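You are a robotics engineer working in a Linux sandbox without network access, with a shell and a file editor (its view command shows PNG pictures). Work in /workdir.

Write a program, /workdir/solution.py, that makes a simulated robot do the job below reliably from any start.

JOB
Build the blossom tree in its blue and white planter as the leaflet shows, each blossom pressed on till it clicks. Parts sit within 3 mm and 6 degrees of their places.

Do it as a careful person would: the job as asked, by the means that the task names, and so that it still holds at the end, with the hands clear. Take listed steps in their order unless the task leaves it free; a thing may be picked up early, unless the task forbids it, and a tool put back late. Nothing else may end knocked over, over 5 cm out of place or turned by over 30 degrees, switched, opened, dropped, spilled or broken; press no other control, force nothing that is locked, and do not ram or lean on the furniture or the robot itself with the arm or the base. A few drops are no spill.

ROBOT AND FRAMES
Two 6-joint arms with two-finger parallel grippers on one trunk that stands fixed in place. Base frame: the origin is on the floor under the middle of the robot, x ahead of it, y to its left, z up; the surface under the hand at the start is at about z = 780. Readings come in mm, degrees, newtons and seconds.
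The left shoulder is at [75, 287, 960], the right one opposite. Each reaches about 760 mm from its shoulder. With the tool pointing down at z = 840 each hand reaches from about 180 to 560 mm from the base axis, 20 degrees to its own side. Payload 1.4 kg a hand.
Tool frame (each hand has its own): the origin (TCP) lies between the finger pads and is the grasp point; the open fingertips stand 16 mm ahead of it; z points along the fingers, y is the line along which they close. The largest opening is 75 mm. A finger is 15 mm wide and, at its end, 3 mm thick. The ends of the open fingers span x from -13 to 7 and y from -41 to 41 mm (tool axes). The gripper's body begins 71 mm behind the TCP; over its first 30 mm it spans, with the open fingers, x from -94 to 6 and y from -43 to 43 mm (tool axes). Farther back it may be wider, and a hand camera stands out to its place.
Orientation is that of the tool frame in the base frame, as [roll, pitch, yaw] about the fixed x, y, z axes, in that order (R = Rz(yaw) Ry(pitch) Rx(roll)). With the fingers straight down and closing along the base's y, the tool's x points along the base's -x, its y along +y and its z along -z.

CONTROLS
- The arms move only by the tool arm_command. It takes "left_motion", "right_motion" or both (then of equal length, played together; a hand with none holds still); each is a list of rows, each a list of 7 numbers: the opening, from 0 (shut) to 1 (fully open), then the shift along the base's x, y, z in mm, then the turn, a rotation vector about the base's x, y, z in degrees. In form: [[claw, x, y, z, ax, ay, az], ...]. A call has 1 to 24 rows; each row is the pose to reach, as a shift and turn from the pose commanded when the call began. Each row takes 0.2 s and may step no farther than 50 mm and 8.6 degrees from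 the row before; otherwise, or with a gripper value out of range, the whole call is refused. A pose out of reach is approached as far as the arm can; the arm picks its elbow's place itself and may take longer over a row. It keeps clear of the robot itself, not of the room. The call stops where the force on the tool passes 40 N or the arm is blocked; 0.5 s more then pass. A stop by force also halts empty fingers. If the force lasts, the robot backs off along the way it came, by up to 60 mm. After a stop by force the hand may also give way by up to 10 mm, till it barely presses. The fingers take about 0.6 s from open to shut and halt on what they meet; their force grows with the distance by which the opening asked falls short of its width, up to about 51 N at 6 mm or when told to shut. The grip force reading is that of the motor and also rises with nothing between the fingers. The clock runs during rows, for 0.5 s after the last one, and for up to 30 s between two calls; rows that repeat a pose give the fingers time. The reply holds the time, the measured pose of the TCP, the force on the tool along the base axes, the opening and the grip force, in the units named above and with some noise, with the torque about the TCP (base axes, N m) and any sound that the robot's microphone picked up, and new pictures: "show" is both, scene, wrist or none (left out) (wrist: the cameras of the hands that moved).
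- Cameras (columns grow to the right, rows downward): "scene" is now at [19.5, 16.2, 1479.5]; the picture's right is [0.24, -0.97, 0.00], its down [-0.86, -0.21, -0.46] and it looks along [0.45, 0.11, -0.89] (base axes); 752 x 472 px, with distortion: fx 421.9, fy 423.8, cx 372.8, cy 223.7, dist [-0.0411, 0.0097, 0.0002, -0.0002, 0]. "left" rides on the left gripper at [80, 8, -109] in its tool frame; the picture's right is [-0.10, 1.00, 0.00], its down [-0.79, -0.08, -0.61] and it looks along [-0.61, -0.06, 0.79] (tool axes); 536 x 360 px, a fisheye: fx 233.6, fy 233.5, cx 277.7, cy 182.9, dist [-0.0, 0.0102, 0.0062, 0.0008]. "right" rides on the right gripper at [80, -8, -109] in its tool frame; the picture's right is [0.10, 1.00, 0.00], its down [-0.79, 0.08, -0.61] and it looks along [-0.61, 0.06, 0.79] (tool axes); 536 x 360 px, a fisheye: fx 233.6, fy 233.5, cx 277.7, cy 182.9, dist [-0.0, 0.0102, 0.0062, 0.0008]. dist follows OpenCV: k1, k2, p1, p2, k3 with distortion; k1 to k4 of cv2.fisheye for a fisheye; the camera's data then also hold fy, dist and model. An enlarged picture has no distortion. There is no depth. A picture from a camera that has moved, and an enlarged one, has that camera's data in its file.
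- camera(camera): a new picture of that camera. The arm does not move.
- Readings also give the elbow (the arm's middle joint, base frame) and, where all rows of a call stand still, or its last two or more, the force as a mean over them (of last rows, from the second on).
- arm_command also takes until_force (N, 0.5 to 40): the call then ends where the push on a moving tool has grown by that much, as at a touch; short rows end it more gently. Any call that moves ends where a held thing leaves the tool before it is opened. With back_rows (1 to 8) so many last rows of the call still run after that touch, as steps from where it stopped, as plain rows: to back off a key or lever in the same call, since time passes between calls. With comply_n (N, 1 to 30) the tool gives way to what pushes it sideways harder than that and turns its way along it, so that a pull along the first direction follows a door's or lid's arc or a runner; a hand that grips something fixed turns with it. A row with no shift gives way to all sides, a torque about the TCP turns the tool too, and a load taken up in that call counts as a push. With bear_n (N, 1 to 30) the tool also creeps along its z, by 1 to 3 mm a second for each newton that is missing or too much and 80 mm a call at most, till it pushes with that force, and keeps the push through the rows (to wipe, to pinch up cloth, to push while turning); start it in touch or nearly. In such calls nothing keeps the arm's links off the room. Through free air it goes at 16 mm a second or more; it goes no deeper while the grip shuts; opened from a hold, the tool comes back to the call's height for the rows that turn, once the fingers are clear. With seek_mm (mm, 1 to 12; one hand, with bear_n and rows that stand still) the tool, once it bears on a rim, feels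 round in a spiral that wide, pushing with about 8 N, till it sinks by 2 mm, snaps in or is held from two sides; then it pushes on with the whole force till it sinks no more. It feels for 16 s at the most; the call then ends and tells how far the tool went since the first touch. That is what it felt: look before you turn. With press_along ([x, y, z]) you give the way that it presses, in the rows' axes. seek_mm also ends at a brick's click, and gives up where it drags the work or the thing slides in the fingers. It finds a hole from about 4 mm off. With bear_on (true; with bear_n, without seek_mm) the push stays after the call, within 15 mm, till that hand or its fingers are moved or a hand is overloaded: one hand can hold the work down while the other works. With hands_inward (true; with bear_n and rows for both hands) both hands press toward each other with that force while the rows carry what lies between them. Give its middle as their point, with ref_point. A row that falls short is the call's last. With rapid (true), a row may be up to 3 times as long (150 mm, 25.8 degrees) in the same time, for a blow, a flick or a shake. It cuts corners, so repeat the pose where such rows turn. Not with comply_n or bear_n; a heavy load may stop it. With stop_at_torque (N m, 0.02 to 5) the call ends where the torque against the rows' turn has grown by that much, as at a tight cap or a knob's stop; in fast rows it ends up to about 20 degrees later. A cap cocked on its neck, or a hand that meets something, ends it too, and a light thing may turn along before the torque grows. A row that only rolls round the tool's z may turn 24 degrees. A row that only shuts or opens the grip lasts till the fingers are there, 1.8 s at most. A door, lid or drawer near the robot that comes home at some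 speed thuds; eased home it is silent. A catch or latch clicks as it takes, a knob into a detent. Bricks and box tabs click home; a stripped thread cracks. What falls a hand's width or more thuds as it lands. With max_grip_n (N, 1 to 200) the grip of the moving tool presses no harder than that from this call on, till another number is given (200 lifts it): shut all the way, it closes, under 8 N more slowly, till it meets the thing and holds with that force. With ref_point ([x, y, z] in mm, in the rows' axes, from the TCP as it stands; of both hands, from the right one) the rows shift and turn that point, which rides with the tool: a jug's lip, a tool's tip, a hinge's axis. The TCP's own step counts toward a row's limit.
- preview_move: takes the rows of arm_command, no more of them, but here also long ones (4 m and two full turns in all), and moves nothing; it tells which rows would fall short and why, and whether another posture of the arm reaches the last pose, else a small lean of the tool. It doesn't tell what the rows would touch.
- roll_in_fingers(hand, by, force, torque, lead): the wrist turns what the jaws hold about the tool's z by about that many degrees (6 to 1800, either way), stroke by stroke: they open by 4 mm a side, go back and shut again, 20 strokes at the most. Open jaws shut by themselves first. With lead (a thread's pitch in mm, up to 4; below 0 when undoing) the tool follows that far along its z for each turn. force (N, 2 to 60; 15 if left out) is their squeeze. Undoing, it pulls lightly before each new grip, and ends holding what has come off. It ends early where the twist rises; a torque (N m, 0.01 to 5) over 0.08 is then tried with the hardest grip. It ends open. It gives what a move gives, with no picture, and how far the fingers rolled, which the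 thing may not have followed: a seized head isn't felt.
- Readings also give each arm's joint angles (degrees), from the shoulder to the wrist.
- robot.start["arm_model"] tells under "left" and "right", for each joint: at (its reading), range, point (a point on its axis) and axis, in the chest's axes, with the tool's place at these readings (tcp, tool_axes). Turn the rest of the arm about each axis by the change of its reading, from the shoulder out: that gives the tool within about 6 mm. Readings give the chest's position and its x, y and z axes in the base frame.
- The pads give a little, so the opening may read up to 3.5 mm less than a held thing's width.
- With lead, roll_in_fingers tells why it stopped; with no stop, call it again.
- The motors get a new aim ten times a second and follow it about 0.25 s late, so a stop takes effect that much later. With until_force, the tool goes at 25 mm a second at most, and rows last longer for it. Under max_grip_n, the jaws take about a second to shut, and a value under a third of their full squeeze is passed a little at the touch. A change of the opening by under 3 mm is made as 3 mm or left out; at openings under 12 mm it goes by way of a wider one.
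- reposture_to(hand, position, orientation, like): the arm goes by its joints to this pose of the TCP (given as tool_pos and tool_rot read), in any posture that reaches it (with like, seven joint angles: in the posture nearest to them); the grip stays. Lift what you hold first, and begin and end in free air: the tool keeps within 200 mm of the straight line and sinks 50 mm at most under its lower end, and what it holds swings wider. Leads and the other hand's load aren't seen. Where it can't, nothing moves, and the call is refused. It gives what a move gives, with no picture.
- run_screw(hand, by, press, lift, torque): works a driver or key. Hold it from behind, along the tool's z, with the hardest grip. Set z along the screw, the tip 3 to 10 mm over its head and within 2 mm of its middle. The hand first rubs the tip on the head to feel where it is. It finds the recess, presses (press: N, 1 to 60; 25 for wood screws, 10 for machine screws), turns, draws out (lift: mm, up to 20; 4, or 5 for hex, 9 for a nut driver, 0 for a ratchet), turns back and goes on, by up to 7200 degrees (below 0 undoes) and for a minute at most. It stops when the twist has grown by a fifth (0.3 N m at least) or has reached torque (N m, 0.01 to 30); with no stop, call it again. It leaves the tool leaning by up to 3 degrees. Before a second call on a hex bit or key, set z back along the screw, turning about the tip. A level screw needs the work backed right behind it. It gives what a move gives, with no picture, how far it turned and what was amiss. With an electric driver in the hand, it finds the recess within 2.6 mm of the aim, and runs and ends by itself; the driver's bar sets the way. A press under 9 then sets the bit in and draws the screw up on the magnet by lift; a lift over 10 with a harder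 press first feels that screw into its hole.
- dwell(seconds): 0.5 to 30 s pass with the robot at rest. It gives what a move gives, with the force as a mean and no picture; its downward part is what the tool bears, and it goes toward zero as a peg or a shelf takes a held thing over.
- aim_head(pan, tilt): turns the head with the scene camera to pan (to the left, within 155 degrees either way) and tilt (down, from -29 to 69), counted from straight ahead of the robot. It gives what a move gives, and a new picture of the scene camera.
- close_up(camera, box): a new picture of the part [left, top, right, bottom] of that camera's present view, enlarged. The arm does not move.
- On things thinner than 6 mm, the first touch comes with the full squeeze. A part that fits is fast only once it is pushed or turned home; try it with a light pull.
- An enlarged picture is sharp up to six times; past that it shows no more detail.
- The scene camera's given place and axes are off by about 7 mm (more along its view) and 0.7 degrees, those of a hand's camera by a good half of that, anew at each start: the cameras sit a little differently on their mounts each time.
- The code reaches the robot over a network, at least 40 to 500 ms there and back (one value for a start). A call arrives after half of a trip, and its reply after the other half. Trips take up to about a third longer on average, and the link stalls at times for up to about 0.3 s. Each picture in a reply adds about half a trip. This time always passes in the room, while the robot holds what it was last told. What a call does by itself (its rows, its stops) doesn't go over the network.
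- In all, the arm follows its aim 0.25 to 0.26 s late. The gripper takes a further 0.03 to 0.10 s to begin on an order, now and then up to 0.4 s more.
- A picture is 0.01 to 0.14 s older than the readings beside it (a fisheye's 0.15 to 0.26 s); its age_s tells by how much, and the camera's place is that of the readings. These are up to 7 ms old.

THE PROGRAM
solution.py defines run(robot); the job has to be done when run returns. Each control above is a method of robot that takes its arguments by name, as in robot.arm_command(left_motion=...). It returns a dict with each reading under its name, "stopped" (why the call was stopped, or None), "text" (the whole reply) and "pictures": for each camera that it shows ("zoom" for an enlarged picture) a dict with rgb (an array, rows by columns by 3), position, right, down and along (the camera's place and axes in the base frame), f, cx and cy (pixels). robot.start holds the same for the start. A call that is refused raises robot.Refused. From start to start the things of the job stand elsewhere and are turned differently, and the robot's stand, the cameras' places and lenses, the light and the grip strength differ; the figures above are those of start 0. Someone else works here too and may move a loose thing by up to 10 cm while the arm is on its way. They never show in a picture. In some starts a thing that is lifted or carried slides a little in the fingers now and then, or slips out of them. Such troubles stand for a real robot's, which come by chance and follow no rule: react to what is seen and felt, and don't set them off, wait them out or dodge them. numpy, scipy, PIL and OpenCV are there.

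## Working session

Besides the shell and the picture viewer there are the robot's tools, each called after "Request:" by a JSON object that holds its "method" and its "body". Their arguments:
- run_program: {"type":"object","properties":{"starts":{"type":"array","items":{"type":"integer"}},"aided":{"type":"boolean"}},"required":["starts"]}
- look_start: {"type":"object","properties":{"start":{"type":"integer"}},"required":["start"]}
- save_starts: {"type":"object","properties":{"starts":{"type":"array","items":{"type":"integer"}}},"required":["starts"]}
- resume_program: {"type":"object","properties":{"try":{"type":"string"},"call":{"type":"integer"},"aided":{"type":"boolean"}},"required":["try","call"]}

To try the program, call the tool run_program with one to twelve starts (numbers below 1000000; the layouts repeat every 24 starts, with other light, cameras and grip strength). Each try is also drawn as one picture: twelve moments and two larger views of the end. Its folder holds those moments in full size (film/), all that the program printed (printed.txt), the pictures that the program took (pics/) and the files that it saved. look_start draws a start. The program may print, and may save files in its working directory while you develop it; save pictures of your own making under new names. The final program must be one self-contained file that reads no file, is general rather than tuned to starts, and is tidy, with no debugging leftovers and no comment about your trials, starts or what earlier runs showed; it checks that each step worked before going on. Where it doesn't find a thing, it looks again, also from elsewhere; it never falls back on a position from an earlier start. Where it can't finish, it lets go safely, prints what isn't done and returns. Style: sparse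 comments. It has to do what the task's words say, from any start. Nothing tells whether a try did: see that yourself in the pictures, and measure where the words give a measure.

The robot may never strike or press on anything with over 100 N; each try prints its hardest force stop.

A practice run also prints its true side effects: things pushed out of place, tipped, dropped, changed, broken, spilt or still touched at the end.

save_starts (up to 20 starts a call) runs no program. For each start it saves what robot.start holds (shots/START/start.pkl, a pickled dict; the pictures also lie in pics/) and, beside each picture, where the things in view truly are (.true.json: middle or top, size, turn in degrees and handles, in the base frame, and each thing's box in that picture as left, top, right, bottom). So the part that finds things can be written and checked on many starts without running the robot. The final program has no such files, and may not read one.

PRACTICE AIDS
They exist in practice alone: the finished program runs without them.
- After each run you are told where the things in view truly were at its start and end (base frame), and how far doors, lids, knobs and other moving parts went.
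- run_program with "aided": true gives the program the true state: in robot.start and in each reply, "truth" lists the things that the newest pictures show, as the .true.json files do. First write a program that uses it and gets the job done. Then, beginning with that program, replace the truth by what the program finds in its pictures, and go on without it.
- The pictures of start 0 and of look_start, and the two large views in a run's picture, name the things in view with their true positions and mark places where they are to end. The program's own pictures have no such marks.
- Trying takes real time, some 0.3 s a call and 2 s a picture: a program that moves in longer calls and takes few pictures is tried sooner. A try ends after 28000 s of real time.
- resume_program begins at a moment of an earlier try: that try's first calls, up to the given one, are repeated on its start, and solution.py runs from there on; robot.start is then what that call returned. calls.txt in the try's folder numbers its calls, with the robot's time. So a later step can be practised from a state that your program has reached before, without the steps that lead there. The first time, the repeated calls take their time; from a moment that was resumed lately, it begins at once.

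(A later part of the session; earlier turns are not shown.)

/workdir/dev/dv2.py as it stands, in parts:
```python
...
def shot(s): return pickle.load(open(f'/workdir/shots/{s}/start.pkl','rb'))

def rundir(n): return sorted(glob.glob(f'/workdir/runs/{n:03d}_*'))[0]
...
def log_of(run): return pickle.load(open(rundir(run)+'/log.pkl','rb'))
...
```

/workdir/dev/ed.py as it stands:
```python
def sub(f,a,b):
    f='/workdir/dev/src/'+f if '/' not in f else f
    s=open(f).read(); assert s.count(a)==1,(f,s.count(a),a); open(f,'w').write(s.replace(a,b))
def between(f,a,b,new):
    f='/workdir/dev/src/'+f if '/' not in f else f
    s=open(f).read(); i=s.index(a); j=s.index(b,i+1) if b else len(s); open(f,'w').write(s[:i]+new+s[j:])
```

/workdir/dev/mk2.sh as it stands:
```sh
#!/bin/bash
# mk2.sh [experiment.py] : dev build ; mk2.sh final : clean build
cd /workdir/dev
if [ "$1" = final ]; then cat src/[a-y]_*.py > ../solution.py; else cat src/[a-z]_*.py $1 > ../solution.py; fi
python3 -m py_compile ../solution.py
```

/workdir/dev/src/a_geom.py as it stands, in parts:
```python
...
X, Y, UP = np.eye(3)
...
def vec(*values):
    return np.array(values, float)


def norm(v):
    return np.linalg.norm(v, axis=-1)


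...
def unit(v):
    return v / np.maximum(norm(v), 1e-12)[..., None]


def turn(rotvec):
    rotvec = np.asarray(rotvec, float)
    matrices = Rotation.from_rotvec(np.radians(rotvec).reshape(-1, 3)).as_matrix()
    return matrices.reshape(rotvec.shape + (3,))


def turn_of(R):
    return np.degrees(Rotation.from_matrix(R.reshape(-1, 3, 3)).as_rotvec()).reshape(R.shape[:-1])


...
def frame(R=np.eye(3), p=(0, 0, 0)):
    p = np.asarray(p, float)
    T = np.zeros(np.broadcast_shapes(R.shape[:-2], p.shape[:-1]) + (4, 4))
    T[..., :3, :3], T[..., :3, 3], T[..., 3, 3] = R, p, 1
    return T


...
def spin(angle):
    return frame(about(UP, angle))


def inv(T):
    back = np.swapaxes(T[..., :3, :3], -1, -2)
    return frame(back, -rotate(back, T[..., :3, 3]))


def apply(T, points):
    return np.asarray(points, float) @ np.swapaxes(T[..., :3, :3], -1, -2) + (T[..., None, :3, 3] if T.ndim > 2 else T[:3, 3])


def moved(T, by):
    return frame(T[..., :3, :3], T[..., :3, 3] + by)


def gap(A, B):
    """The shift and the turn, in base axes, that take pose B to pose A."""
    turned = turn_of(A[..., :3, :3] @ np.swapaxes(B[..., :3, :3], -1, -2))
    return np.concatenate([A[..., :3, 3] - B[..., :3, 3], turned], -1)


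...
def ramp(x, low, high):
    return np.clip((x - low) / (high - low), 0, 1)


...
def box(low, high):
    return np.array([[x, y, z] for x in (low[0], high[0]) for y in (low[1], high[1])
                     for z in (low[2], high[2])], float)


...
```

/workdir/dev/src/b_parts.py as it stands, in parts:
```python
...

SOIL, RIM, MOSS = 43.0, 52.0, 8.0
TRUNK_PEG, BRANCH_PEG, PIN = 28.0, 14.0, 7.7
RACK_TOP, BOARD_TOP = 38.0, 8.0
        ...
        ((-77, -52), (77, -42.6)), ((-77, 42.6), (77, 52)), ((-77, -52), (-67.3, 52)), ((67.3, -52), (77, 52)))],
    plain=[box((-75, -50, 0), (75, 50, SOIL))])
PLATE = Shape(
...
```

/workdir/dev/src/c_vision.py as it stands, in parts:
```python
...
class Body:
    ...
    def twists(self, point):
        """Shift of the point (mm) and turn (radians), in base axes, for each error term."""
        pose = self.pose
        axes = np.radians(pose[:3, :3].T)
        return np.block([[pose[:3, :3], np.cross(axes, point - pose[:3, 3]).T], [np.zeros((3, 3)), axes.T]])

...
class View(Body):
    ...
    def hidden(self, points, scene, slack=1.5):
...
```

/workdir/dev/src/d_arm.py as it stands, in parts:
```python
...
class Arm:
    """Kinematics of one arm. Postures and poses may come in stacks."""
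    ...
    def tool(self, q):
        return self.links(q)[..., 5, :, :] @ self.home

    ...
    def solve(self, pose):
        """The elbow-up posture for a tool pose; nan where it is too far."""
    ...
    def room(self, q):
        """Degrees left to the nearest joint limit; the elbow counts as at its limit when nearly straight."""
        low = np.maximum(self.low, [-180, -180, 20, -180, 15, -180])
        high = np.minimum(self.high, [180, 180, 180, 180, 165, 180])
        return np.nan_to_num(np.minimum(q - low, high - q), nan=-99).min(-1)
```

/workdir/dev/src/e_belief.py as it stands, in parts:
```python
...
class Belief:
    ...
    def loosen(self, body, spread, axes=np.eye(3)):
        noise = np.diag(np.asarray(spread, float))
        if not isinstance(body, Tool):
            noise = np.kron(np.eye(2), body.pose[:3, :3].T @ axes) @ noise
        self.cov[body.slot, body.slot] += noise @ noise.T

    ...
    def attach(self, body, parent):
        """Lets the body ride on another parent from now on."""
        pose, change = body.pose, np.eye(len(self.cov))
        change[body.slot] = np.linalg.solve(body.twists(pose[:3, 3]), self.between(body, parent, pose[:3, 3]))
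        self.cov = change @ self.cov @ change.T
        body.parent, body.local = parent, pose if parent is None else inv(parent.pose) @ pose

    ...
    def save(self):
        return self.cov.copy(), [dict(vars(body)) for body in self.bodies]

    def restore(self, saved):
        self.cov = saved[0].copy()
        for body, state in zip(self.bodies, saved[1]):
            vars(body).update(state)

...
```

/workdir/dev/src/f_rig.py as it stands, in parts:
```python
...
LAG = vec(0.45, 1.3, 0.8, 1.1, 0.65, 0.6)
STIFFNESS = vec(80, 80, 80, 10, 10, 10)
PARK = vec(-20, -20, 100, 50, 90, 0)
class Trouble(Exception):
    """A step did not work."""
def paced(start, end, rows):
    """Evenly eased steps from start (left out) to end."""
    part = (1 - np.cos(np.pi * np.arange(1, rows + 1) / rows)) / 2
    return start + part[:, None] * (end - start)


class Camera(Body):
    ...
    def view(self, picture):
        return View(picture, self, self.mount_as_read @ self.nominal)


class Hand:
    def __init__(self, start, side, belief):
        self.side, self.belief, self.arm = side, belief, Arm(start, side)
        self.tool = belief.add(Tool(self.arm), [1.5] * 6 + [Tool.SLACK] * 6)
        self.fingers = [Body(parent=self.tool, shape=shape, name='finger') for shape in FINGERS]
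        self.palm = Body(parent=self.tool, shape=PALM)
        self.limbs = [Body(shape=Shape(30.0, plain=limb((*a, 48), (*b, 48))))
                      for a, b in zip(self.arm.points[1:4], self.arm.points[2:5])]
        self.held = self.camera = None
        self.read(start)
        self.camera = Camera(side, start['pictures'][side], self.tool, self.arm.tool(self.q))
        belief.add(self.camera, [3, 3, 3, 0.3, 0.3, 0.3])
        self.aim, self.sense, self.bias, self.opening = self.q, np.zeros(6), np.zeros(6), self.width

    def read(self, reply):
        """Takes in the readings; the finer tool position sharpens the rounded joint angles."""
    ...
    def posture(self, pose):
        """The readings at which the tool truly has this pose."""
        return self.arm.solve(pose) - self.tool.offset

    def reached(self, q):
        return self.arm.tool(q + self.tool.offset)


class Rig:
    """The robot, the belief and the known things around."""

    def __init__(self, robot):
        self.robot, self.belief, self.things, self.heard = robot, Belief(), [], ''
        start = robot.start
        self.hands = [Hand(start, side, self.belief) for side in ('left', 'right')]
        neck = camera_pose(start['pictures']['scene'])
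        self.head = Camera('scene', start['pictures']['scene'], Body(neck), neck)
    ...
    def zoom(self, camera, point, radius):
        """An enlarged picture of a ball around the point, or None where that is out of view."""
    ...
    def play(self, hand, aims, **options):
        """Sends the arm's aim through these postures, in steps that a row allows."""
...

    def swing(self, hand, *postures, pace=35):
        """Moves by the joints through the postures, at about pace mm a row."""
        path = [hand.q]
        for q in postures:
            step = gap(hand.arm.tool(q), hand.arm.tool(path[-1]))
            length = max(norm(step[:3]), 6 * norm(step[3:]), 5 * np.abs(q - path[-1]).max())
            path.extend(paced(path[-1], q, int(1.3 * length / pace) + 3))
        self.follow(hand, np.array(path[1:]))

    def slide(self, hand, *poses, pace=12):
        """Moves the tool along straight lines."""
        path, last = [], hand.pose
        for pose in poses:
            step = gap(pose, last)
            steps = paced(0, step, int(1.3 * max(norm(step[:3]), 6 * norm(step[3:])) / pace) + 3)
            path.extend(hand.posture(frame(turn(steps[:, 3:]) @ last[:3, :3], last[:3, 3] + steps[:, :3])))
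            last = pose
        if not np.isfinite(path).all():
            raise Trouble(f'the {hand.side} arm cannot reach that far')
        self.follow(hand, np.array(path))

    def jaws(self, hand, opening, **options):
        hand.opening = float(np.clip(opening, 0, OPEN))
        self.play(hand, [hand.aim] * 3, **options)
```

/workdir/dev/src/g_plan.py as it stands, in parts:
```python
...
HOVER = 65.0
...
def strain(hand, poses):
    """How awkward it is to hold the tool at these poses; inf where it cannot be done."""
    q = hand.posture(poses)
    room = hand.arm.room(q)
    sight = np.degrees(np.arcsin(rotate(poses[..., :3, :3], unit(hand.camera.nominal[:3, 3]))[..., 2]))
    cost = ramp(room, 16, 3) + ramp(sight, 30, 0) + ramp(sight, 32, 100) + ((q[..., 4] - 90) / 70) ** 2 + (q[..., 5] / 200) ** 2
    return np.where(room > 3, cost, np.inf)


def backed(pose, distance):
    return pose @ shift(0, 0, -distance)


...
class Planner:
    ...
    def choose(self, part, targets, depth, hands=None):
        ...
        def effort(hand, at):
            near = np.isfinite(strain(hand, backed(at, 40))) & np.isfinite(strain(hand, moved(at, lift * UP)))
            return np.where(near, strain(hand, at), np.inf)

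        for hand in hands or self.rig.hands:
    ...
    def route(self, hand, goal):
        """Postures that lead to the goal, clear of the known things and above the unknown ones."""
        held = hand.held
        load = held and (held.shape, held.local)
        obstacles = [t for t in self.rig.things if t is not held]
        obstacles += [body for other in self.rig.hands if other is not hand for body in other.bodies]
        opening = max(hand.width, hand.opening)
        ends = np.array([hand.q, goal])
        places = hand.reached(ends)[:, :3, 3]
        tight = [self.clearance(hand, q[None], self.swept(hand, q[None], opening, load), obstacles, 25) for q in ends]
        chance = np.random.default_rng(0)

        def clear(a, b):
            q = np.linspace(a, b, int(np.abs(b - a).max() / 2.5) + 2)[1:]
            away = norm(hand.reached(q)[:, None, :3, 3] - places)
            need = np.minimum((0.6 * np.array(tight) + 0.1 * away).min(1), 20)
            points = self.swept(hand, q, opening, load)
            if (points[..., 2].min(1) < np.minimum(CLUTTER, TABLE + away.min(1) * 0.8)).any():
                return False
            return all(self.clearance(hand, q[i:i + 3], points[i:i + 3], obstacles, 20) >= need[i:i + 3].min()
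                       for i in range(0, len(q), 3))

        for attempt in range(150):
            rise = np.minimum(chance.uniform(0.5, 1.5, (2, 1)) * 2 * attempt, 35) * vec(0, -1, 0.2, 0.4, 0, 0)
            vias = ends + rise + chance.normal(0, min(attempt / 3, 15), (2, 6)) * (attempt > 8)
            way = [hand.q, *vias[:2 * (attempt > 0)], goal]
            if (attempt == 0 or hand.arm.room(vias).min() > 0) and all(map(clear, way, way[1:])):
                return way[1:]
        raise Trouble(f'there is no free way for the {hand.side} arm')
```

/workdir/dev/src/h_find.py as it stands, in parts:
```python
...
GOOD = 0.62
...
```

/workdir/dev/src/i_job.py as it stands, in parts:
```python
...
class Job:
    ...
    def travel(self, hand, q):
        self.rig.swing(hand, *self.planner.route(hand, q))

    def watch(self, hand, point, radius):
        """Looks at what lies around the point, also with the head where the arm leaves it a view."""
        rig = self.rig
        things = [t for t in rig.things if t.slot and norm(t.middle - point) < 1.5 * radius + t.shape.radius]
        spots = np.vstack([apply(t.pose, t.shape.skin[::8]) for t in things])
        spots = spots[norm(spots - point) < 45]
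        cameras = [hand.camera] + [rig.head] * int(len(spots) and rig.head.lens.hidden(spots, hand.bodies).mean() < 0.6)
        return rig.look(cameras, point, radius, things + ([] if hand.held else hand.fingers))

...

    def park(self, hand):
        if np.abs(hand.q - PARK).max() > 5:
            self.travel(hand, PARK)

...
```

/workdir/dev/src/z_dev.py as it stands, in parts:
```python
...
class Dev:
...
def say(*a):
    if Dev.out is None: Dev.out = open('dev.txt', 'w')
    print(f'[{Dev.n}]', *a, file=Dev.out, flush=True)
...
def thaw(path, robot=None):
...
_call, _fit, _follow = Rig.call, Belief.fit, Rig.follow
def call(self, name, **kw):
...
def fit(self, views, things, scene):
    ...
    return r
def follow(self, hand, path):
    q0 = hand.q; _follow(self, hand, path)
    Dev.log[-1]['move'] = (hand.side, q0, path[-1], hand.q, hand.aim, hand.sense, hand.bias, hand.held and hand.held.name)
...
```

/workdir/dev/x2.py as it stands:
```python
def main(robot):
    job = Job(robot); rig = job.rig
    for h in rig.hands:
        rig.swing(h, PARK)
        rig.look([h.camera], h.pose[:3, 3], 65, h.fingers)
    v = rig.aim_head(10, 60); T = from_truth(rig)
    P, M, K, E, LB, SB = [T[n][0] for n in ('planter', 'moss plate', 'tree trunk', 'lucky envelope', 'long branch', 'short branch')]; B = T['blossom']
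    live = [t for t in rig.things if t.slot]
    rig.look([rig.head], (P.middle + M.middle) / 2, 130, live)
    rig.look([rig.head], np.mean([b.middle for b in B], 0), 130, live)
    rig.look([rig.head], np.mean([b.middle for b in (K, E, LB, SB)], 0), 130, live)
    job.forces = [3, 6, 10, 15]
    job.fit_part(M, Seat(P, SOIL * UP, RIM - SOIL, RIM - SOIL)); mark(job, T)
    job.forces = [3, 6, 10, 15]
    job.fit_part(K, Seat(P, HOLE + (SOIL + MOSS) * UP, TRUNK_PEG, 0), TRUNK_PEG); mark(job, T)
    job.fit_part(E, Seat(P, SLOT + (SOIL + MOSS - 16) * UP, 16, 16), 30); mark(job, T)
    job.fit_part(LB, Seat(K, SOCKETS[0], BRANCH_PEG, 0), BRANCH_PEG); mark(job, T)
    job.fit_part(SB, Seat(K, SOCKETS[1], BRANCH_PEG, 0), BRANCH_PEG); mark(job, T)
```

```bash
cd /workdir/dev; cat > v1.py <<'EOF'
from dv2 import *
L=log_of(21); st=shot(1)
for side in ('left','right'):
    arm=Arm(st,side); rows=[]
    for r in L:
        if 'move' in r and r['move'][0]==side:
            _,q0,tq,q,aim,sense,bias,held=r['move']
            J=arm.twists(q,arm.tool(q)[:3,3])/np.radians(1); J[:3]/=1000
            lead=np.degrees(J.T@np.r_[r[side+'_wrist_force'],r[side+'_torque']]/STIFFNESS)
            rows.append(r['n']); 
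            if np.abs(tq-q0).max()>8 or len(rows)%4==0: print(side[0],r['n'],'err',(q-tq).round(1),'sense',sense.astype(int),'aimoff',(q-lead-aim).round(1),gap(arm.tool(q-lead),arm.tool(aim)).round(1),(held or '')[:5])
EOF
python3 v1.py
```

```text
l 1 err [-0.2 -0.5 -0.1  0.3  0.8 -0.1] sense [-1 -1  1 -1  1 -1] aimoff [ 0.2  1.1 -0.   6.1  0.4  0.1] [-16.4  -5.9 -20.9  -2.3   6.7   0.2] 
l 66 err [ 0.1  0.6  0.1 -0.1  0.  -0. ] sense [ 1  1  1 -1 -1 -1] aimoff [-0.  -0.5 -0.1  3.1 -0.7  0.8] [-11.9  -3.3  -1.4  -1.2   2.6   0.3] 
l 69 err [ 0.1  0.2  0.   0.1  0.3 -0.2] sense [ 1  1  1 -1  1 -1] aimoff [-0.2 -0.4 -0.1  3.4 -0.6  0.6] [-13.   -1.1  -3.4  -1.    3.    0.4] 
l 72 err [ 0.2  0.2 -0.  -0.2  0.5  0. ] sense [ 1  1  1 -1  1  1] aimoff [-0.  -1.  -0.7  1.2 -0.8 -0.3] [-0.5 -1.9  9.5 -0.4 -0.6 -0.7] 
l 76 err [0.2 0.1 0.9 0.3 0.2 0.4] sense [ 1 -1 -1  1  1  1] aimoff [-0.2  0.5  0.9 -2.8 -0.6 -0.3] [ 7.6 -0.2 -3.5 -0.3 -1.4 -0.4] tree 
l 80 err [ 0.2 -0.6  2.2 -0.8 -0.1  0.2] sense [ 1  1 -1 -1  1  1] aimoff [-0.  -2.4  2.5 -3.8 -0.8 -0.2] [ 5.  -6.6 15.2 -2.7 -2.5 -0.6] tree 
l 83 err [-0.1  0.1 -1.1  1.3 -0.   0.1] sense [-1 -1  1 -1 -1  1] aimoff [-0.1  2.6 -0.6 10.2  1.2 -0. ] [-27.6  26.4 -32.8   8.2   9.1   0.7] tree 
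l 86 err [-0.2 -0.5  1.8 -0.3  0.   0.1] sense [-1  1 -1  1  1  1] aimoff [  0.2  -2.8   1.1 -12.6  -0.3  -0.7] [ 31.2 -26.9  45.3  -8.3 -11.4  -1. ] tree 
l 94 err [-0.1  0.4  0.1  0.8 -0.3  0.1] sense [-1  1 -1  1  1  1] aimoff [  0.5  -2.2  -0.6 -10.6  -0.6  -1. ] [ 27.3 -28.   45.7  -7.9 -10.6  -1.6] tree 
l 102 err [-0.3  0.6 -0.2  0.8 -0.  -0. ] sense [-1  1 -1  1  1 -1] aimoff [ 0.6 -1.8 -0.7 -8.  -0.8  0.2] [ 19.4 -24.6  35.3  -6.9  -7.9  -0.9] tree 
l 108 err [ 0.1  0.2 -0.3  0.  -0.3 -0.2] sense [ 1 -1  1 -1 -1 -1] aimoff [-0.5  1.9 -0.1  9.8  0.6  0.5] [-26.9  28.5 -29.1   7.3   8.9   1.2] tree 
l 124 err [-0.4  0.6  0.2  0.2 -0.5  0.1] sense [-1  1 -1 -1 -1  1] aimoff [-0.1 -0.9  0.3 -1.9  0.6 -0.6] [ 4.5  2.2 10.4  0.4 -2.7  0.4] 
l 127 err [-0.1  0.5  0.4 -0.1 -0.2 -0.1] sense [ 1  1 -1 -1  1 -1] aimoff [-0.7 -0.8  0.7 -0.9 -0.1  0. ] [-0.   4.9  3.9 -0.2 -1.   0.7] 
l 132 err [ 0.3 -0.3  0.7 -0.4  0.5 -0. ] sense [ 1 -1 -1  1  1  1] aimoff [ 0.1  0.1  0.6 -4.8 -0.9 -0.1] [ 8.2 -5.3 11.9 -1.2 -4.  -1. ] lucky
l 134 err [ 0.2  0.2  0.3  0.2 -0.   0.2] sense [ 1  1 -1 -1  1  1] aimoff [-0.  -1.2  0.4 -2.4 -2.1  0.6] [ 1.6 -9.8 14.  -3.8 -1.3 -1.4] lucky
l 136 err [-0.2  0.  -0.1  0.5 -0.4 -0.2] sense [-1  1  1 -1 -1  1] aimoff [ 0.  -0.6 -0.3  3.3  0.1 -0.7] [-4.6  6.  -1.6  2.5  1.5 -0.3] lucky
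l 149 err [ 0.1  0.1  0.2 -0.4  0.1  0. ] sense [ 1 -1  1  1  1  1] aimoff [-0.4  1.  -0.2  0.3  1.2 -1.3] [ 3.3  7.  -6.3  2.4 -0.1  0.8] 
l 152 err [-0.4  0.6  0.2 -0.2 -0.2 -0.2] sense [-1  1 -1 -1 -1  1] aimoff [-0.2 -0.8  0.4 -2.6  1.2 -0.5] [ 4.7  8.9  3.6  2.9 -1.8  0.4] 
l 155 err [-0.2  0.7 -0.  -0.2 -0.5 -0.4] sense [ 1  1  1 -1  1  1] aimoff [-0.6 -0.2 -0.5  1.6 -0.5 -1.2] [-3.5  1.1  1.9 -0.2  0.4 -0.7] 
l 161 err [ 0.2  0.  -0.   0.6  0.5  0.1] sense [ 1 -1 -1  1  1  1] aimoff [-0.2  0.8  0.3 -1.3 -1.5 -0. ] [ 2.4 -1.8 -3.1 -1.1 -0.8 -0.5] long 
l 163 err [ 0.2 -0.   0.6  0.5  0.1 -0.2] sense [ 1  1 -1  1  1  1] aimoff [-0.2 -1.6  0.5 -5.7 -0.8  0.3] [16.8 -7.  24.  -3.2 -6.1 -0. ] long 
l 170 err [ 0.2  0.4 -0.3  0.3  0.  -0.2] sense [ 1  1  1 -1  1  1] aimoff [-0.4 -0.8 -1.   1.8 -0.6 -0.6] [-1.8  2.1  8.8 -0.2  0.3 -0.4] long 
l 178 err [ 0.1  0.   0.3 -0.1 -0.2 -0. ] sense [ 1  1  1 -1 -1  1] aimoff [-0.2 -1.  -0.2  2.   0.1 -0.7] [-5.2  4.7  5.1  0.7  0.7 -0.3] long 
l 193 err [-0.1  0.2  0.   0.3 -0.2  0.1] sense [ 1 -1 -1  1  1  1] aimoff [-0.4  1.   0.4 -1.6 -1.3 -0. ] [ 3.6 -1.9 -7.2 -1.1  0.3 -0.3] 
l 197 err [-0.1 -0.5 -0.2  0.   0.2 -0. ] sense [-1 -1  1 -1 -1 -1] aimoff [ 0.3  0.9 -0.4  3.8  1.2  0.9] [-12.9   1.8 -10.7   0.4   4.5   1.1] 
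l 199 err [ 0.1  0.7  0.2 -0.2  0.4  0. ] sense [ 1  1  1 -1  1  1] aimoff [ 0.1 -0.2 -0.1  2.4 -1.9 -0.3] [-7.9 -5.6 -3.2 -1.4  2.  -1.3] 
l 204 err [-0.  -0.6  0.5  0.2  0.   0.7] sense [ 1 -1 -1  1  1  1] aimoff [-0.4  0.2  0.6 -2.7 -0.6 -0.3] [ 6.3  0.2  2.1 -0.5 -2.  -0.2] short
l 207 err [ 0.2 -0.4  1.5 -0.8  0.3  0. ] sense [ 1  1 -1 -1  1  1] aimoff [ 0.4 -2.4  1.3 -7.8 -1.8 -1.2] [ 10.7 -22.5  34.6  -6.5  -6.   -2.5] short
l 210 err [-0.1  0.5 -0.   0.1  0.2  0.1] sense [-1 -1  1 -1 -1  1] aimoff [ 0.   2.6  0.6 11.4  1.7  1.1] [-31.2  33.9 -46.9  10.4  10.1   1.8] short
l 213 err [ 0.2  0.2 -0.1  0.3  0.3 -0.1] sense [ 1 -1  1 -1  1 -1] aimoff [-0.5  1.9  0.2 10.4  0.6  1.7] [-26.2  32.  -38.3   8.2   9.3   2.2] short
l 219 err [0.2 0.4 0.1 0.  0.1 0.1] sense [ 1 -1  1 -1  1  1] aimoff [-0.3  2.   0.3  8.7  0.   0.9] [-22.6  24.7 -37.    7.1   8.2   1. ] short
l 225 err [ 0.2 -0.2 -0.3 -0.4  0.2 -0.1] sense [ 1 -1  1 -1 -1 -1] aimoff [-0.4  2.4  0.5  9.5  1.   1.7] [-24.3  31.3 -42.8   8.3   9.    2.4] short
r 3 err [-0.  -0.5 -0.1  0.  -0.2 -0.2] sense [-1 -1  1 -1 -1 -1] aimoff [ 0.2  1.1 -0.1  5.2  1.1  0.2] [-14.    3.1 -18.9   1.6   6.1  -0.7] 
r 9 err [ 0.2  0.1  0.1 -0.3 -0.2  0.1] sense [ 1  1  1 -1 -1 -1] aimoff [-0.2 -0.7 -0.1  2.7  0.5  0.4] [-4.  -8.5  2.2 -1.6  1.1 -0.8] 
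r 12 err [ 0.   0.   0.1 -0.3  0.1  0.1] sense [ 1  1 -1 -1  1  1] aimoff [-0.1 -1.3  0.3 -3.1 -1.4 -0.2] [ 6.3 12.  14.9  3.8 -2.   0.9] 
r 15 err [-0.3 -0.1  0.3  0.   0.1 -0.3] sense [-1  1 -1 -1  1 -1] aimoff [-0.1 -1.5  0.2 -4.5  0.5  0. ] [15.1 13.1 20.5  4.1 -4.2 -0.4] 
r 22 err [-0.1 -0.4  1.  -0.2  0.2  0.1] sense [-1  1 -1 -1  1  1] aimoff [ 0.4 -2.5  0.5 -6.6 -0.3 -0.3] [18.3 17.2 33.9  4.7 -7.1  0.8] moss 
r 28 err [0.1 0.1 0.4 0.7 0.3 0. ] sense [ 1 -1 -1  1  1  1] aimoff [-0.1  0.3  0.4 -2.8 -0.7 -0.2] [ 6.8  5.2 -0.6  1.5 -1.5  0.5] moss 
r 36 err [ 0.2  0.7  0.4  0.4 -0.1  0.2] sense [ 1 -1 -1  1  1  1] aimoff [-0.2  1.1  0.6 -1.5 -0.7 -0.1] [  0.9   1.2 -11.8   0.3   0.6   0.4] moss 
r 44 err [ 0.1  0.6  0.   0.8 -0.1  0.1] sense [ 1 -1 -1  1 -1 -1] aimoff [-0.6  1.5  0.9  1.3  1.4  0.1] [ -4.  -14.7 -20.5  -2.9   2.4  -1.5] moss 
r 50 err [ 0.4 -0.  -0.6  0.8  0.5 -0.4] sense [ 1  1  1 -1 -1 -1] aimoff [-0.5  1.5  0.7  7.6 -0.4  0.4] [-30.  -23.8 -27.1  -5.    8.5  -0.7] moss 
r 65 err [-0.2 -0.5  0.1  0.2 -0.2 -0.2] sense [-1 -1  1  1 -1 -1] aimoff [ 0.1  0.9 -0.2  2.8  1.   0.1] [ -7.3  -0.  -10.6   0.6   3.5  -0.8] 
```

```bash
cd /workdir/dev
python3 - <<'EOF'
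from ed import *
sub('b_parts.py','SOIL, RIM, MOSS = 43.0, 52.0, 8.0','SOIL, RIM, MOSS = 46.0, 52.0, 8.0')
sub('b_parts.py','28.0, 14.0, 7.7','28.0, 15.5, 7.7')
sub('b_parts.py','plain=[box((-75, -50, 0), (75, 50, SOIL))]','plain=[box((-75, -50, 0), (75, 50, SOIL - 1))]')
sub('f_rig.py','''        self.aim, self.sense, self.bias, self.opening = self.q, np.zeros(6), np.zeros(6), self.width
''','''        self.aim, self.opening = self.q, self.width
        self.sense, self.bias, self.lag = np.zeros(6), np.zeros(6), LAG.copy()
        self.lesson, self.trust = (self.q, self.sense), np.zeros(6)
''')
sub('f_rig.py','''    def reached(self, q):
        return self.arm.tool(q + self.tool.offset)
''','''    def reached(self, q):
        return self.arm.tool(q + self.tool.offset)

    def learn(self, path):
        """Corrects the joints' leads by how far they ended from the end of a free move."""
        ran = ((path[-1] - path) * self.sense).max(0) > 0.5 * RUN_UP
        miss = np.clip(self.q - path[-1], -1.5, 1.5) * ran
        self.trust *= np.exp(-np.abs(self.q - self.lesson[0]).max() / 12) * (self.sense == self.lesson[1])
        self.bias = self.bias - 0.7 * miss / (1 + self.trust)
        self.lag = np.clip(self.lag - 0.15 * miss * self.sense / (1 + self.trust), 0.5 * LAG, 1.6 * LAG)
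        self.lesson, self.trust = (self.q, self.sense), np.minimum(self.trust + 0.7 * ran, 1.5)
''')
sub('f_rig.py','''STIFFNESS =''','''RUN_UP = vec(0.7, 1.4, 1.5, 1.8, 1.8, 1.5)
STIFFNESS =''')
between('f_rig.py','''    def follow(self, hand, path):''','''    def swing(''','''    def anchor(self, hand):
        """Sets the arm's aim anew, in free air."""
        pose = hand.arm.tool(hand.q)
        self.call('reposture_to', hand=hand.side, position=pose[:3, 3].tolist(), like=np.insert(hand.q, 2, 0).tolist(),
                  orientation=Rotation.from_matrix(pose[:3, :3]).as_euler('xyz', degrees=True).tolist())
        hand.aim, hand.sense = hand.arm.solve(pose), np.zeros(6)

    def follow(self, hand, path, free=True):
        """Moves through postures; each joint's aim leads by the lag that its friction causes."""
        if not np.isfinite(path).all():
            raise Trouble(f'the {hand.side} arm cannot reach that far')
        aims, whole = [], np.vstack([hand.q, path])
        for q, step in zip(path, np.diff(whole, axis=0)):
            hand.sense = np.where(np.abs(step) > 0.01, np.sign(step), hand.sense)
            aims.append(q + hand.lag * hand.sense * (np.abs(whole - whole[0]).max(0) > 0.05) + hand.bias)
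        self.play(hand, aims + [aims[-1], aims[-1], path[-1] + hand.bias])
        if free:
            hand.learn(whole)

''')
between('f_rig.py','''    def slide(self, hand''','''    def jaws(''','''    def slide(self, hand, pose, pace=12, free=True):
        """Moves the tool along a straight line."""
        start, step = hand.pose, gap(pose, hand.pose)
        steps = paced(0, step, int(1.3 * max(norm(step[:3]), 6 * norm(step[3:])) / pace) + 3)
        self.follow(hand, hand.posture(frame(turn(steps[:, 3:]) @ start[:3, :3], start[:3, 3] + steps[:, :3])), free)

    def approach(self, hand, pose, point, away):
        """Comes to the pose from about the point's shift away, so that every joint ends a steady run, as it can be repeated."""
        goal = hand.posture(pose)
        if not np.isfinite(goal).all():
            raise Trouble(f'the {hand.side} arm cannot reach that far')
        runs = np.stack(np.meshgrid(*[[-1.7, -1, 1, 1.7]] * 6), -1).reshape(-1, 6) * RUN_UP
        shifts = runs @ hand.arm.twists(goal, point)[:3].T
        along = shifts @ unit(away)
        cost = 3 * norm(shifts - along[:, None] * unit(away)) + np.abs(along - norm(away)) + norm(runs)
        run = runs[np.argmin(cost + 30 * (runs[:, 1] > 0) + 2 * (runs * hand.sense > 0).sum(1))]
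        back = paced(hand.q, goal + run, int(np.abs((goal + run - hand.q) / RUN_UP).max() / 1.5) + 3)
        self.follow(hand, np.vstack([back, back[-1:], np.linspace(goal + run, goal, 8)[1:]]))

    def push(self, hand, point, force):
        """Pushes with the force at the point, from where the arm stands."""
        rows = hand.arm.twists(hand.q, point)[:3] / np.radians(1) / 1000
        lead = np.degrees(rows.T @ force / STIFFNESS)
        hand.sense = np.sign(lead)
        self.play(hand, hand.q + hand.bias + vec(0.4, 0.7, 1, 1, 1)[:, None] * (lead + 0.7 * hand.lag * np.clip(lead, -1, 1)))

    def relax(self, hand):
        self.play(hand, [hand.q + hand.bias] * 2)

''')
between('i_job.py','''    def watch(self''','''    def park(self''','''    def watch(self, hand, point, radius, *needed):
        """Looks at what lies around the point, also with the head where the arm leaves it a view."""
        rig = self.rig
        things = [t for t in rig.things if t.slot and norm(t.middle - point) < 1.5 * radius + t.shape.radius]
        spots = np.vstack([apply(t.pose, t.shape.skin[::8]) for t in things])
        spots = spots[norm(spots - point) < 45]
        cameras = [hand.camera] + [rig.head] * int(len(spots) and rig.head.lens.hidden(spots, hand.bodies).mean() < 0.6)
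        views = [view for view in (rig.zoom(camera, point, radius) for camera in cameras) if view]
        for thing in things:
            self.belief.loosen(thing, [0.1] * 6 if thing.parent else [0.1, 0.1, 0.02, 0.02, 0.02, 0.1])
        saved, best = self.belief.save(), None
        for spread in (0, 1.5, 4):
            self.belief.restore(saved)
            for thing in needed:
                self.jolt(thing, spread)
            support = self.belief.fit(views, things + ([] if hand.held else hand.fingers), rig.scene)
            least = min([support.get(thing, 0) for thing in needed], default=1)
            if best is None or least > best[0] + 0.05:
                best = least, self.belief.save()
            if least > 0.85:
                break
        self.belief.restore(best[1])
        return best[0] >= GOOD

    def jolt(self, thing, spread):
        """Allows for the thing having been moved by about the spread, as far as its seat lets it."""
        if thing.parent is None:
            self.belief.loosen(thing, spread * vec(1, 1, 0.2, 0.2, 0.2, 1), np.eye(3))
        elif isinstance(thing.parent, Tool):
            self.belief.loosen(thing, spread * vec(0.7, 0.7, 0.7, 2, 2, 2))
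        else:
            self.belief.loosen(thing, min(spread, 2) * vec(0.3, 0.3, 0.4, 1, 1, 1))

    def take(self, part, plan, lift):
        rig, hand = self.rig, plan.hand

        def grasp(distance=0):
            return backed(part.pose @ plan.grip.pose, distance)

        def come(distance):
            rig.approach(hand, grasp(distance), grasp()[:3, 3], -15 * grasp()[:3, 2])
            return apply(inv(grasp(distance)), hand.pose[:3, 3])

        hand.opening = plan.opening
        self.travel(hand, hand.posture(grasp(HOVER)))
        if not self.watch(hand, part.middle, part.shape.radius + 50, part):
            return False
        come(24)
        if not self.watch(hand, part.middle, part.shape.radius + 30, part):
            return False
        for attempt in range(6):
            miss = come(0)
            say('grasp err', miss)
            if norm(miss * (1, 1, 0.6)) < 1.3 + 0.2 * attempt:
                break
        rig.jaws(hand, 0, max_grip_n=30)
        say('width', hand.width, plan.grip.width)
        self.belief.attach(part, hand.tool)
        self.jolt(part, 1.5)
        hand.held = part
        self.watch(hand, part.middle, part.shape.radius + 25, part)
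        rig.slide(hand, moved(hand.pose, lift * UP), pace=6, free=False)
        say('lifted', hand.force, hand.width)
        self.jolt(part, 1)
        self.watch(hand, part.middle, part.shape.radius + 25, part)
        return True

    def put(self, hand, seat, yaw):
        rig, part = self.rig, hand.held

        def above(height):
            return moved(seat.pose @ spin(yaw), height * seat.pose[:3, 2]) @ inv(part.local)

        def tip():
            return apply(part.pose, seat.mouth - seat.depth * UP)

        def miss():
            return apply(inv(seat.pose), tip()) - seat.mouth

        def arc():
            """The tip's way for a degree of the shoulder."""
            return hand.arm.twists(hand.q, tip())[:3, 1]

        def landing():
            way = seat.pose[:3, :3].T @ arc()
            return (miss() - way * miss()[2] / way[2])[:2]

        def look():
            return self.watch(hand, (part.middle + seat.pose[:3, 3]) / 2, max(part.shape.radius + 25, 60), part, seat.base)

        self.travel(hand, hand.posture(above(seat.depth + 30)))
        self.jolt(part, 0.4)
        look()
        for attempt in range(8):
            for turn_no in range(14):
                rig.approach(hand, moved(above(seat.depth), arc() * 4.5 / arc()[2]), tip(), 15 * UP)
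                a = landing()
                fine = norm(a) < 0.45 + 0.03 * turn_no and 1.5 < miss()[2] < 8
                if fine or turn_no == 0:
                    look()
                say('hover', a, landing(), miss()[2].round(1), hand.tool.errors[6:] if fine or turn_no == 0 else '')
                if fine and norm(landing()) < 0.6 + 0.03 * turn_no:
                    break
            rig.follow(hand, np.linspace(hand.q, hand.q + np.eye(6)[1] * (miss()[2] + 6) / -arc()[2], 6)[1:], free=False)
            say('PECK', miss(), hand.force)
            self.jolt(part, 0.4), self.jolt(seat.base, 0.5)
            look()
            say('seen', miss(), gap(part.pose, seat.pose @ spin(yaw))[3:])
            if miss()[2] < -2:
                break
            rig.follow(hand, np.linspace(hand.q, hand.q - np.eye(6)[1] * 9 / -arc()[2], 4)[1:], free=False)
            self.jolt(part, 0.4), self.jolt(seat.base, 0.5)
        rig.slide(hand, above(-1), pace=3, free=False)
        say('down', gap(part.pose, seat.pose @ spin(yaw)), hand.force)
        for force in self.forces:
            self.jolt(part, 0.5), self.jolt(seat.base, 0.7)
            look()
            say('seen', gap(part.pose, seat.pose @ spin(yaw)))
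            if gap(part.pose, seat.pose)[2] < 1:
                break
            rig.push(hand, tip(), -force * UP)
            say('press', force, gap(part.pose, seat.pose @ spin(yaw)), hand.force)
            rig.relax(hand)
        self.belief.attach(part, seat.base)
        hand.held = None
        rig.jaws(hand, hand.width + 14)
        rig.slide(hand, backed(hand.pose, 45))
        self.jolt(part, 1.5), self.jolt(seat.base, 1.5)
        self.watch(hand, part.middle, part.shape.radius + 60, part, seat.base)
        say('left', part.local[:3, 3] - seat.local[:3, 3], turn_of(part.local[:3, :3]))

''')
sub('z_dev.py','''def follow(self, hand, path):
    q0 = hand.q; _follow(self, hand, path)''','''def follow(self, hand, path, free=True):
    q0 = hand.q; _follow(self, hand, path, free)''')
s=open('x2.py').read()
s=s.replace("rig.swing(h, PARK)","rig.swing(h, PARK); rig.anchor(h); say('anchored', h.q - h.aim, Dev.log[-1]['t'])").replace('[3, 6, 10, 15]','[3, 6, 10]')
open('x2.py','w').write(s)
EOF
./mk2.sh x2.py
```

```text
(no output)
```

Request:
{"method": "run_program", "body": {"starts": [1], "aided": true}}

```text
start 1: the program crashed; ended at 120 s after 61 calls; force stops 0; side effects: tree trunk is still touched; picture: runs/023_start1/film.png
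truly, at the start (base frame, mm): planter middle [525.0, 1.0, 806.0], turned -96.0 degrees; moss plate middle [379.0, 59.0, 801.0], turned -73.0 degrees; tree trunk middle [499.0, 330.0, 878.0], turned -102.0 degrees; lucky envelope middle [477.0, 221.0, 846.0], turned -102.0 degrees; long branch middle [404.0, 406.0, 837.0], turned -102.0 degrees; short branch middle [373.0, 284.0, 831.0], turned -102.0 degrees; blossom middle [386.0, -87.0, 790.0], turned 91.0 degrees; blossom middle [406.0, -296.0, 798.0], turned 59.0 degrees; blossom middle [332.0, -315.0, 790.0], turned -179.0 degrees; blossom middle [495.0, -147.0, 790.0], turned 35.0 degrees; blossom middle [361.0, -141.0, 790.0], turned 99.0 degrees; blossom middle [513.0, -257.0, 798.0], turned 177.0 degrees; branch rack middle [443.0, 330.0, 804.0], turned -102.0 degrees; blossom board middle [461.0, -251.0, 786.0], turned -90.0 degrees; parcel middle [645.0, 60.0, 805.0], turned -90.0 degrees; parcel middle [645.0, -80.0, 810.0], turned -90.0 degrees
truly, at the end (base frame, mm): planter middle [525.0, 1.0, 806.0], turned -96.0 degrees; moss plate middle [525.0, 1.0, 847.0], turned -96.0 degrees; tree trunk middle [492.0, 328.0, 923.0], turned -104.0 degrees; lucky envelope middle [477.0, 221.0, 846.0], turned -102.0 degrees; long branch middle [403.0, 406.0, 837.0], turned -102.0 degrees; short branch middle [373.0, 284.0, 831.0], turned -101.0 degrees; blossom middle [386.0, -87.0, 790.0], turned 91.0 degrees; blossom middle [406.0, -296.0, 798.0], turned 59.0 degrees; blossom middle [332.0, -315.0, 790.0], turned -179.0 degrees; blossom middle [495.0, -147.0, 790.0], turned 35.0 degrees; blossom middle [361.0, -141.0, 790.0], turned 99.0 degrees; blossom middle [513.0, -257.0, 798.0], turned 177.0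 degrees; branch rack middle [443.0, 330.0, 804.0], turned -102.0 degrees; charm mould middle [660.0, 340.0, 793.0], turned 90.0 degrees; charm mould middle [660.0, 265.0, 793.0], turned 90.0 degrees; leather tag middle [650.0, 480.0, 781.0], turned 90.0 degrees
Traceback (most recent call last):
  File "solution.py", line 1550, in run
    try: main(robot)
         ~~~~^^^^^^^
  File "solution.py", line 1566, in main
    job.fit_part(K, Seat(P, HOLE + (SOIL + MOSS) * UP, TRUNK_PEG, 0), TRUNK_PEG); mark(job, T)
    ~~~~~~~~~~~~^^^^^^^^^^^^^^^^^^^^^^^^^^^^^^^^^^^^^^^^^^^^^^^^^^^^^^^^^^^^^^^^
  File "solution.py", line 1445, in fit_part
    self.put(plan.hand, seat, yaws[plan.target])
    ~~~~~~~~^^^^^^^^^^^^^^^^^^^^^^^^^^^^^^^^^^^^
  File "solution.py", line 1376, in put
    self.travel(hand, hand.posture(above(seat.depth + 30)))
    ~~~~~~~~~~~^^^^^^^^^^^^^^^^^^^^^^^^^^^^^^^^^^^^^^^^^^^^
  File "solution.py", line 1284, in travel
    self.rig.swing(hand, *self.planner.route(hand, q))
                          ~~~~~~~~~~~~~~~~~~^^^^^^^^^
  File "solution.py", line 1101, in route
    if (attempt == 0 or hand.arm.room(vias).min() > 0) and all(map(clear, way, way[1:])):
                                                           ~~~^^^^^^^^^^^^^^^^^^^^^^^^^^
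  File "solution.py", line 1088, in clear
    q = np.linspace(a, b, int(np.abs(b - a).max() / 2.5) + 2)[1:]
                          ~~~^^^^^^^^^^^^^^^^^^^^^^^^^^^
ValueError: cannot convert float NaN to integer
```

```bash
cd /workdir/dev; cut -c1-200 ../runs/023_*/dev.txt | grep -v '\] look' 
```

```text
[2] anchored [-0.04  0.23 -0.04  0.01  0.07  0.01] 5.4
[5] anchored [ 0.09  0.02 -0.03  0.06  0.   -0.  ] 11.8
[10] PLAN moss plate right 0.4700215354286139 26 [17.17  5.3  28.2 ] [-0.25  0.43 -0.87]
[17] grasp err [ 0.82 -0.24  0.21]
[18] width 27.2 26
[21] lifted [-0.5  0.6 -1. ] 27.2
[23] CHECKPOINT 23
[29] hover [ 0.66 -0.56] [ 1.33 -0.59] 4.0 [ 0.12  0.06 -0.26  0.23 -0.01  0.13]
[30] hover [-0.95 -0.49] [-0.95 -0.49] 4.0 
[33] hover [-0.24  0.39] [-0.21  0.85] 4.6 [ 0.09  0.06 -0.3   0.22 -0.03  0.13]
[36] hover [-0.34  0.29] [-0.38  0.06] 3.2 [ 0.1   0.08 -0.27  0.22 -0.01  0.12]
[37] PECK [-0.02 -1.36 -4.73] [-2.7 -1.2  0.1]
[39] seen [ 0.34 -0.81 -4.08] [-0.9   0.72  0.06]
[40] down [ 1.27  0.37  1.21  0.01 -0.25 -0.17] [1.6 0.8 2.7]
[42] seen [ 1.06  0.59  0.4  -0.03  0.3   0.25]
[46] left [-0.55  0.69  0.3 ] [-0.45 -0.15  0.05]
[46] CHECKPOINT 46
[46] PLAN tree trunk left 0.8947913456581211 10.0 [ 21.71  -4.67 124.02] [ 0.06  0.56 -0.83]
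[54] grasp err [-0.62  1.16 -0.49]
[55] grasp err [ 0.01 -0.09 -0.24]
[56] width 9.6 10.0
[59] lifted [ 0.4  0.6 -1.3] 9.6
[61] CHECKPOINT 61
```

```bash
cd /workdir/dev; ls ../runs | tail -3; python3 - <<'EOF'
from dv2 import *
job,(plan,seat)=thaw(rundir(23)+'/C061.pk'); h=plan.hand; part=h.held
print(gap(inv(part.local),plan.grip.pose), h.tool.offset)
for z in (0,28,40,53,58):
    print(z,h.posture(moved(seat.pose,z*UP)@inv(part.local)),h.posture(moved(seat.pose,z*UP)@plan.grip.pose))
EOF
```

```text
021_start1
022_start1
023_start1
[ 0.01  1.03  0.4  -0.96 -1.67  2.84] [-0.69  0.59 -0.13  1.62 -1.27  2.04]
0 [ 38.3   45.09  49.68  51.9  104.98  -7.36] [ 38.72  43.64  52.74  49.56 105.39 -10.52]
28 [ 38.3   47.78  38.33  60.55 104.98  -7.36] [ 38.72  45.72  42.61  57.62 105.39 -10.52]
40 [ 38.3   50.27  30.84  65.55 104.98  -7.36] [ 38.72  47.48  36.57  61.89 105.39 -10.52]
53 [nan nan nan nan nan nan] [ 38.72  50.99  26.83  68.12 105.39 -10.52]
58 [nan nan nan nan nan nan] [ 38.72  54.12  19.48  72.36 105.39 -10.52]
```

```bash
cd /workdir/dev; python3 - <<'EOF'
from ed import *
sub('d_arm.py','[-180, -180, 20, -180, 15, -180]','[-180, -180, 30, -180, 15, -180]')
sub('g_plan.py','''            near = np.isfinite(strain(hand, backed(at, 40))) & np.isfinite(strain(hand, moved(at, lift * UP)))
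            return np.where(near, strain(hand, at), np.inf)
''','''            return 0.5 * strain(hand, at) + 0.4 * strain(hand, moved(at, lift * UP)) + 0.1 * strain(hand, backed(at, 45))
''')
sub('g_plan.py','cost = ramp(room, 16, 3) +','cost = ramp(room, 20, 3) +')
sub('g_plan.py','''        held = hand.held
        load =''','''        if not np.isfinite(goal).all():
            raise Trouble(f'the {hand.side} arm cannot reach that far')
        held = hand.held
        load =''')
sub('i_job.py','above(seat.depth + 30)','above(seat.depth + 22)')
EOF
./mk2.sh x2.py
```

```text
(no output)
```

Request:
{"method": "run_program", "body": {"starts": [1], "aided": true}}

```text
start 1: the program crashed; ended at 553 s after 253 calls; force stops 0; side effects: tree short is still touched; picture: runs/024_start1/film.png
truly, at the start (base frame, mm): planter middle [525.0, 1.0, 806.0], turned -96.0 degrees; moss plate middle [379.0, 59.0, 801.0], turned -73.0 degrees; tree trunk middle [499.0, 330.0, 878.0], turned -102.0 degrees; lucky envelope middle [477.0, 221.0, 846.0], turned -102.0 degrees; long branch middle [404.0, 406.0, 837.0], turned -102.0 degrees; short branch middle [373.0, 284.0, 831.0], turned -102.0 degrees; blossom middle [386.0, -87.0, 790.0], turned 91.0 degrees; blossom middle [406.0, -296.0, 798.0], turned 59.0 degrees; blossom middle [332.0, -315.0, 790.0], turned -179.0 degrees; blossom middle [495.0, -147.0, 790.0], turned 35.0 degrees; blossom middle [361.0, -141.0, 790.0], turned 99.0 degrees; blossom middle [513.0, -257.0, 798.0], turned 177.0 degrees; branch rack middle [443.0, 330.0, 804.0], turned -102.0 degrees; blossom board middle [461.0, -251.0, 786.0], turned -90.0 degrees; parcel middle [645.0, 60.0, 805.0], turned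 -90.0 degrees; parcel middle [645.0, -80.0, 810.0], turned -90.0 degrees
truly, at the end (base frame, mm): planter middle [525.0, 1.0, 806.0], turned -96.0 degrees; moss plate middle [525.0, 2.0, 847.0], turned -97.0 degrees; tree trunk middle [527.0, 14.0, 894.0], turned -95.0 degrees; lucky envelope middle [493.0, -38.0, 846.0], turned -97.0 degrees; long branch middle [527.0, 105.0, 913.0], turned -95.0 degrees; short branch middle [501.0, -58.0, 944.0], turned -98.0 degrees; blossom middle [386.0, -87.0, 790.0], turned 91.0 degrees; blossom middle [406.0, -296.0, 798.0], turned 59.0 degrees; blossom middle [332.0, -315.0, 790.0], turned -179.0 degrees; blossom middle [495.0, -147.0, 790.0], turned 35.0 degrees; blossom middle [361.0, -141.0, 790.0], turned 99.0 degrees; blossom middle [513.0, -257.0, 798.0], turned 177.0 degrees; parcel middle [645.0, -80.0, 810.0], turned -90.0 degrees; parcel middle [645.0, 60.0, 805.0], turned -90.0 degrees; parcel middle [645.0, -210.0, 815.0], turned -90.0 degrees; blossom board middle [461.0, -251.0, 786.0], turned -90.0 degrees
Traceback (most recent call last):
  File "solution.py", line 1551, in run
    try: main(robot)
         ~~~~^^^^^^^
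  File "solution.py", line 1570, in main
    job.fit_part(SB, Seat(K, SOCKETS[1], BRANCH_PEG, 0), BRANCH_PEG); mark(job, T)
    ~~~~~~~~~~~~^^^^^^^^^^^^^^^^^^^^^^^^^^^^^^^^^^^^^^^^^^^^^^^^^^^^
  File "solution.py", line 1446, in fit_part
    self.put(plan.hand, seat, yaws[plan.target])
    ~~~~~~~~^^^^^^^^^^^^^^^^^^^^^^^^^^^^^^^^^^^^
  File "solution.py", line 1382, in put
    rig.approach(hand, moved(above(seat.depth), arc() * 4.5 / arc()[2]), tip(), 15 * UP)
    ~~~~~~~~~~~~^^^^^^^^^^^^^^^^^^^^^^^^^^^^^^^^^^^^^^^^^^^^^^^^^^^^^^^^^^^^^^^^^^^^^^^^
  File "solution.py", line 910, in approach
    raise Trouble(f'the {hand.side} arm cannot reach that far')
<run_path>.Trouble: the left arm cannot reach that far
```

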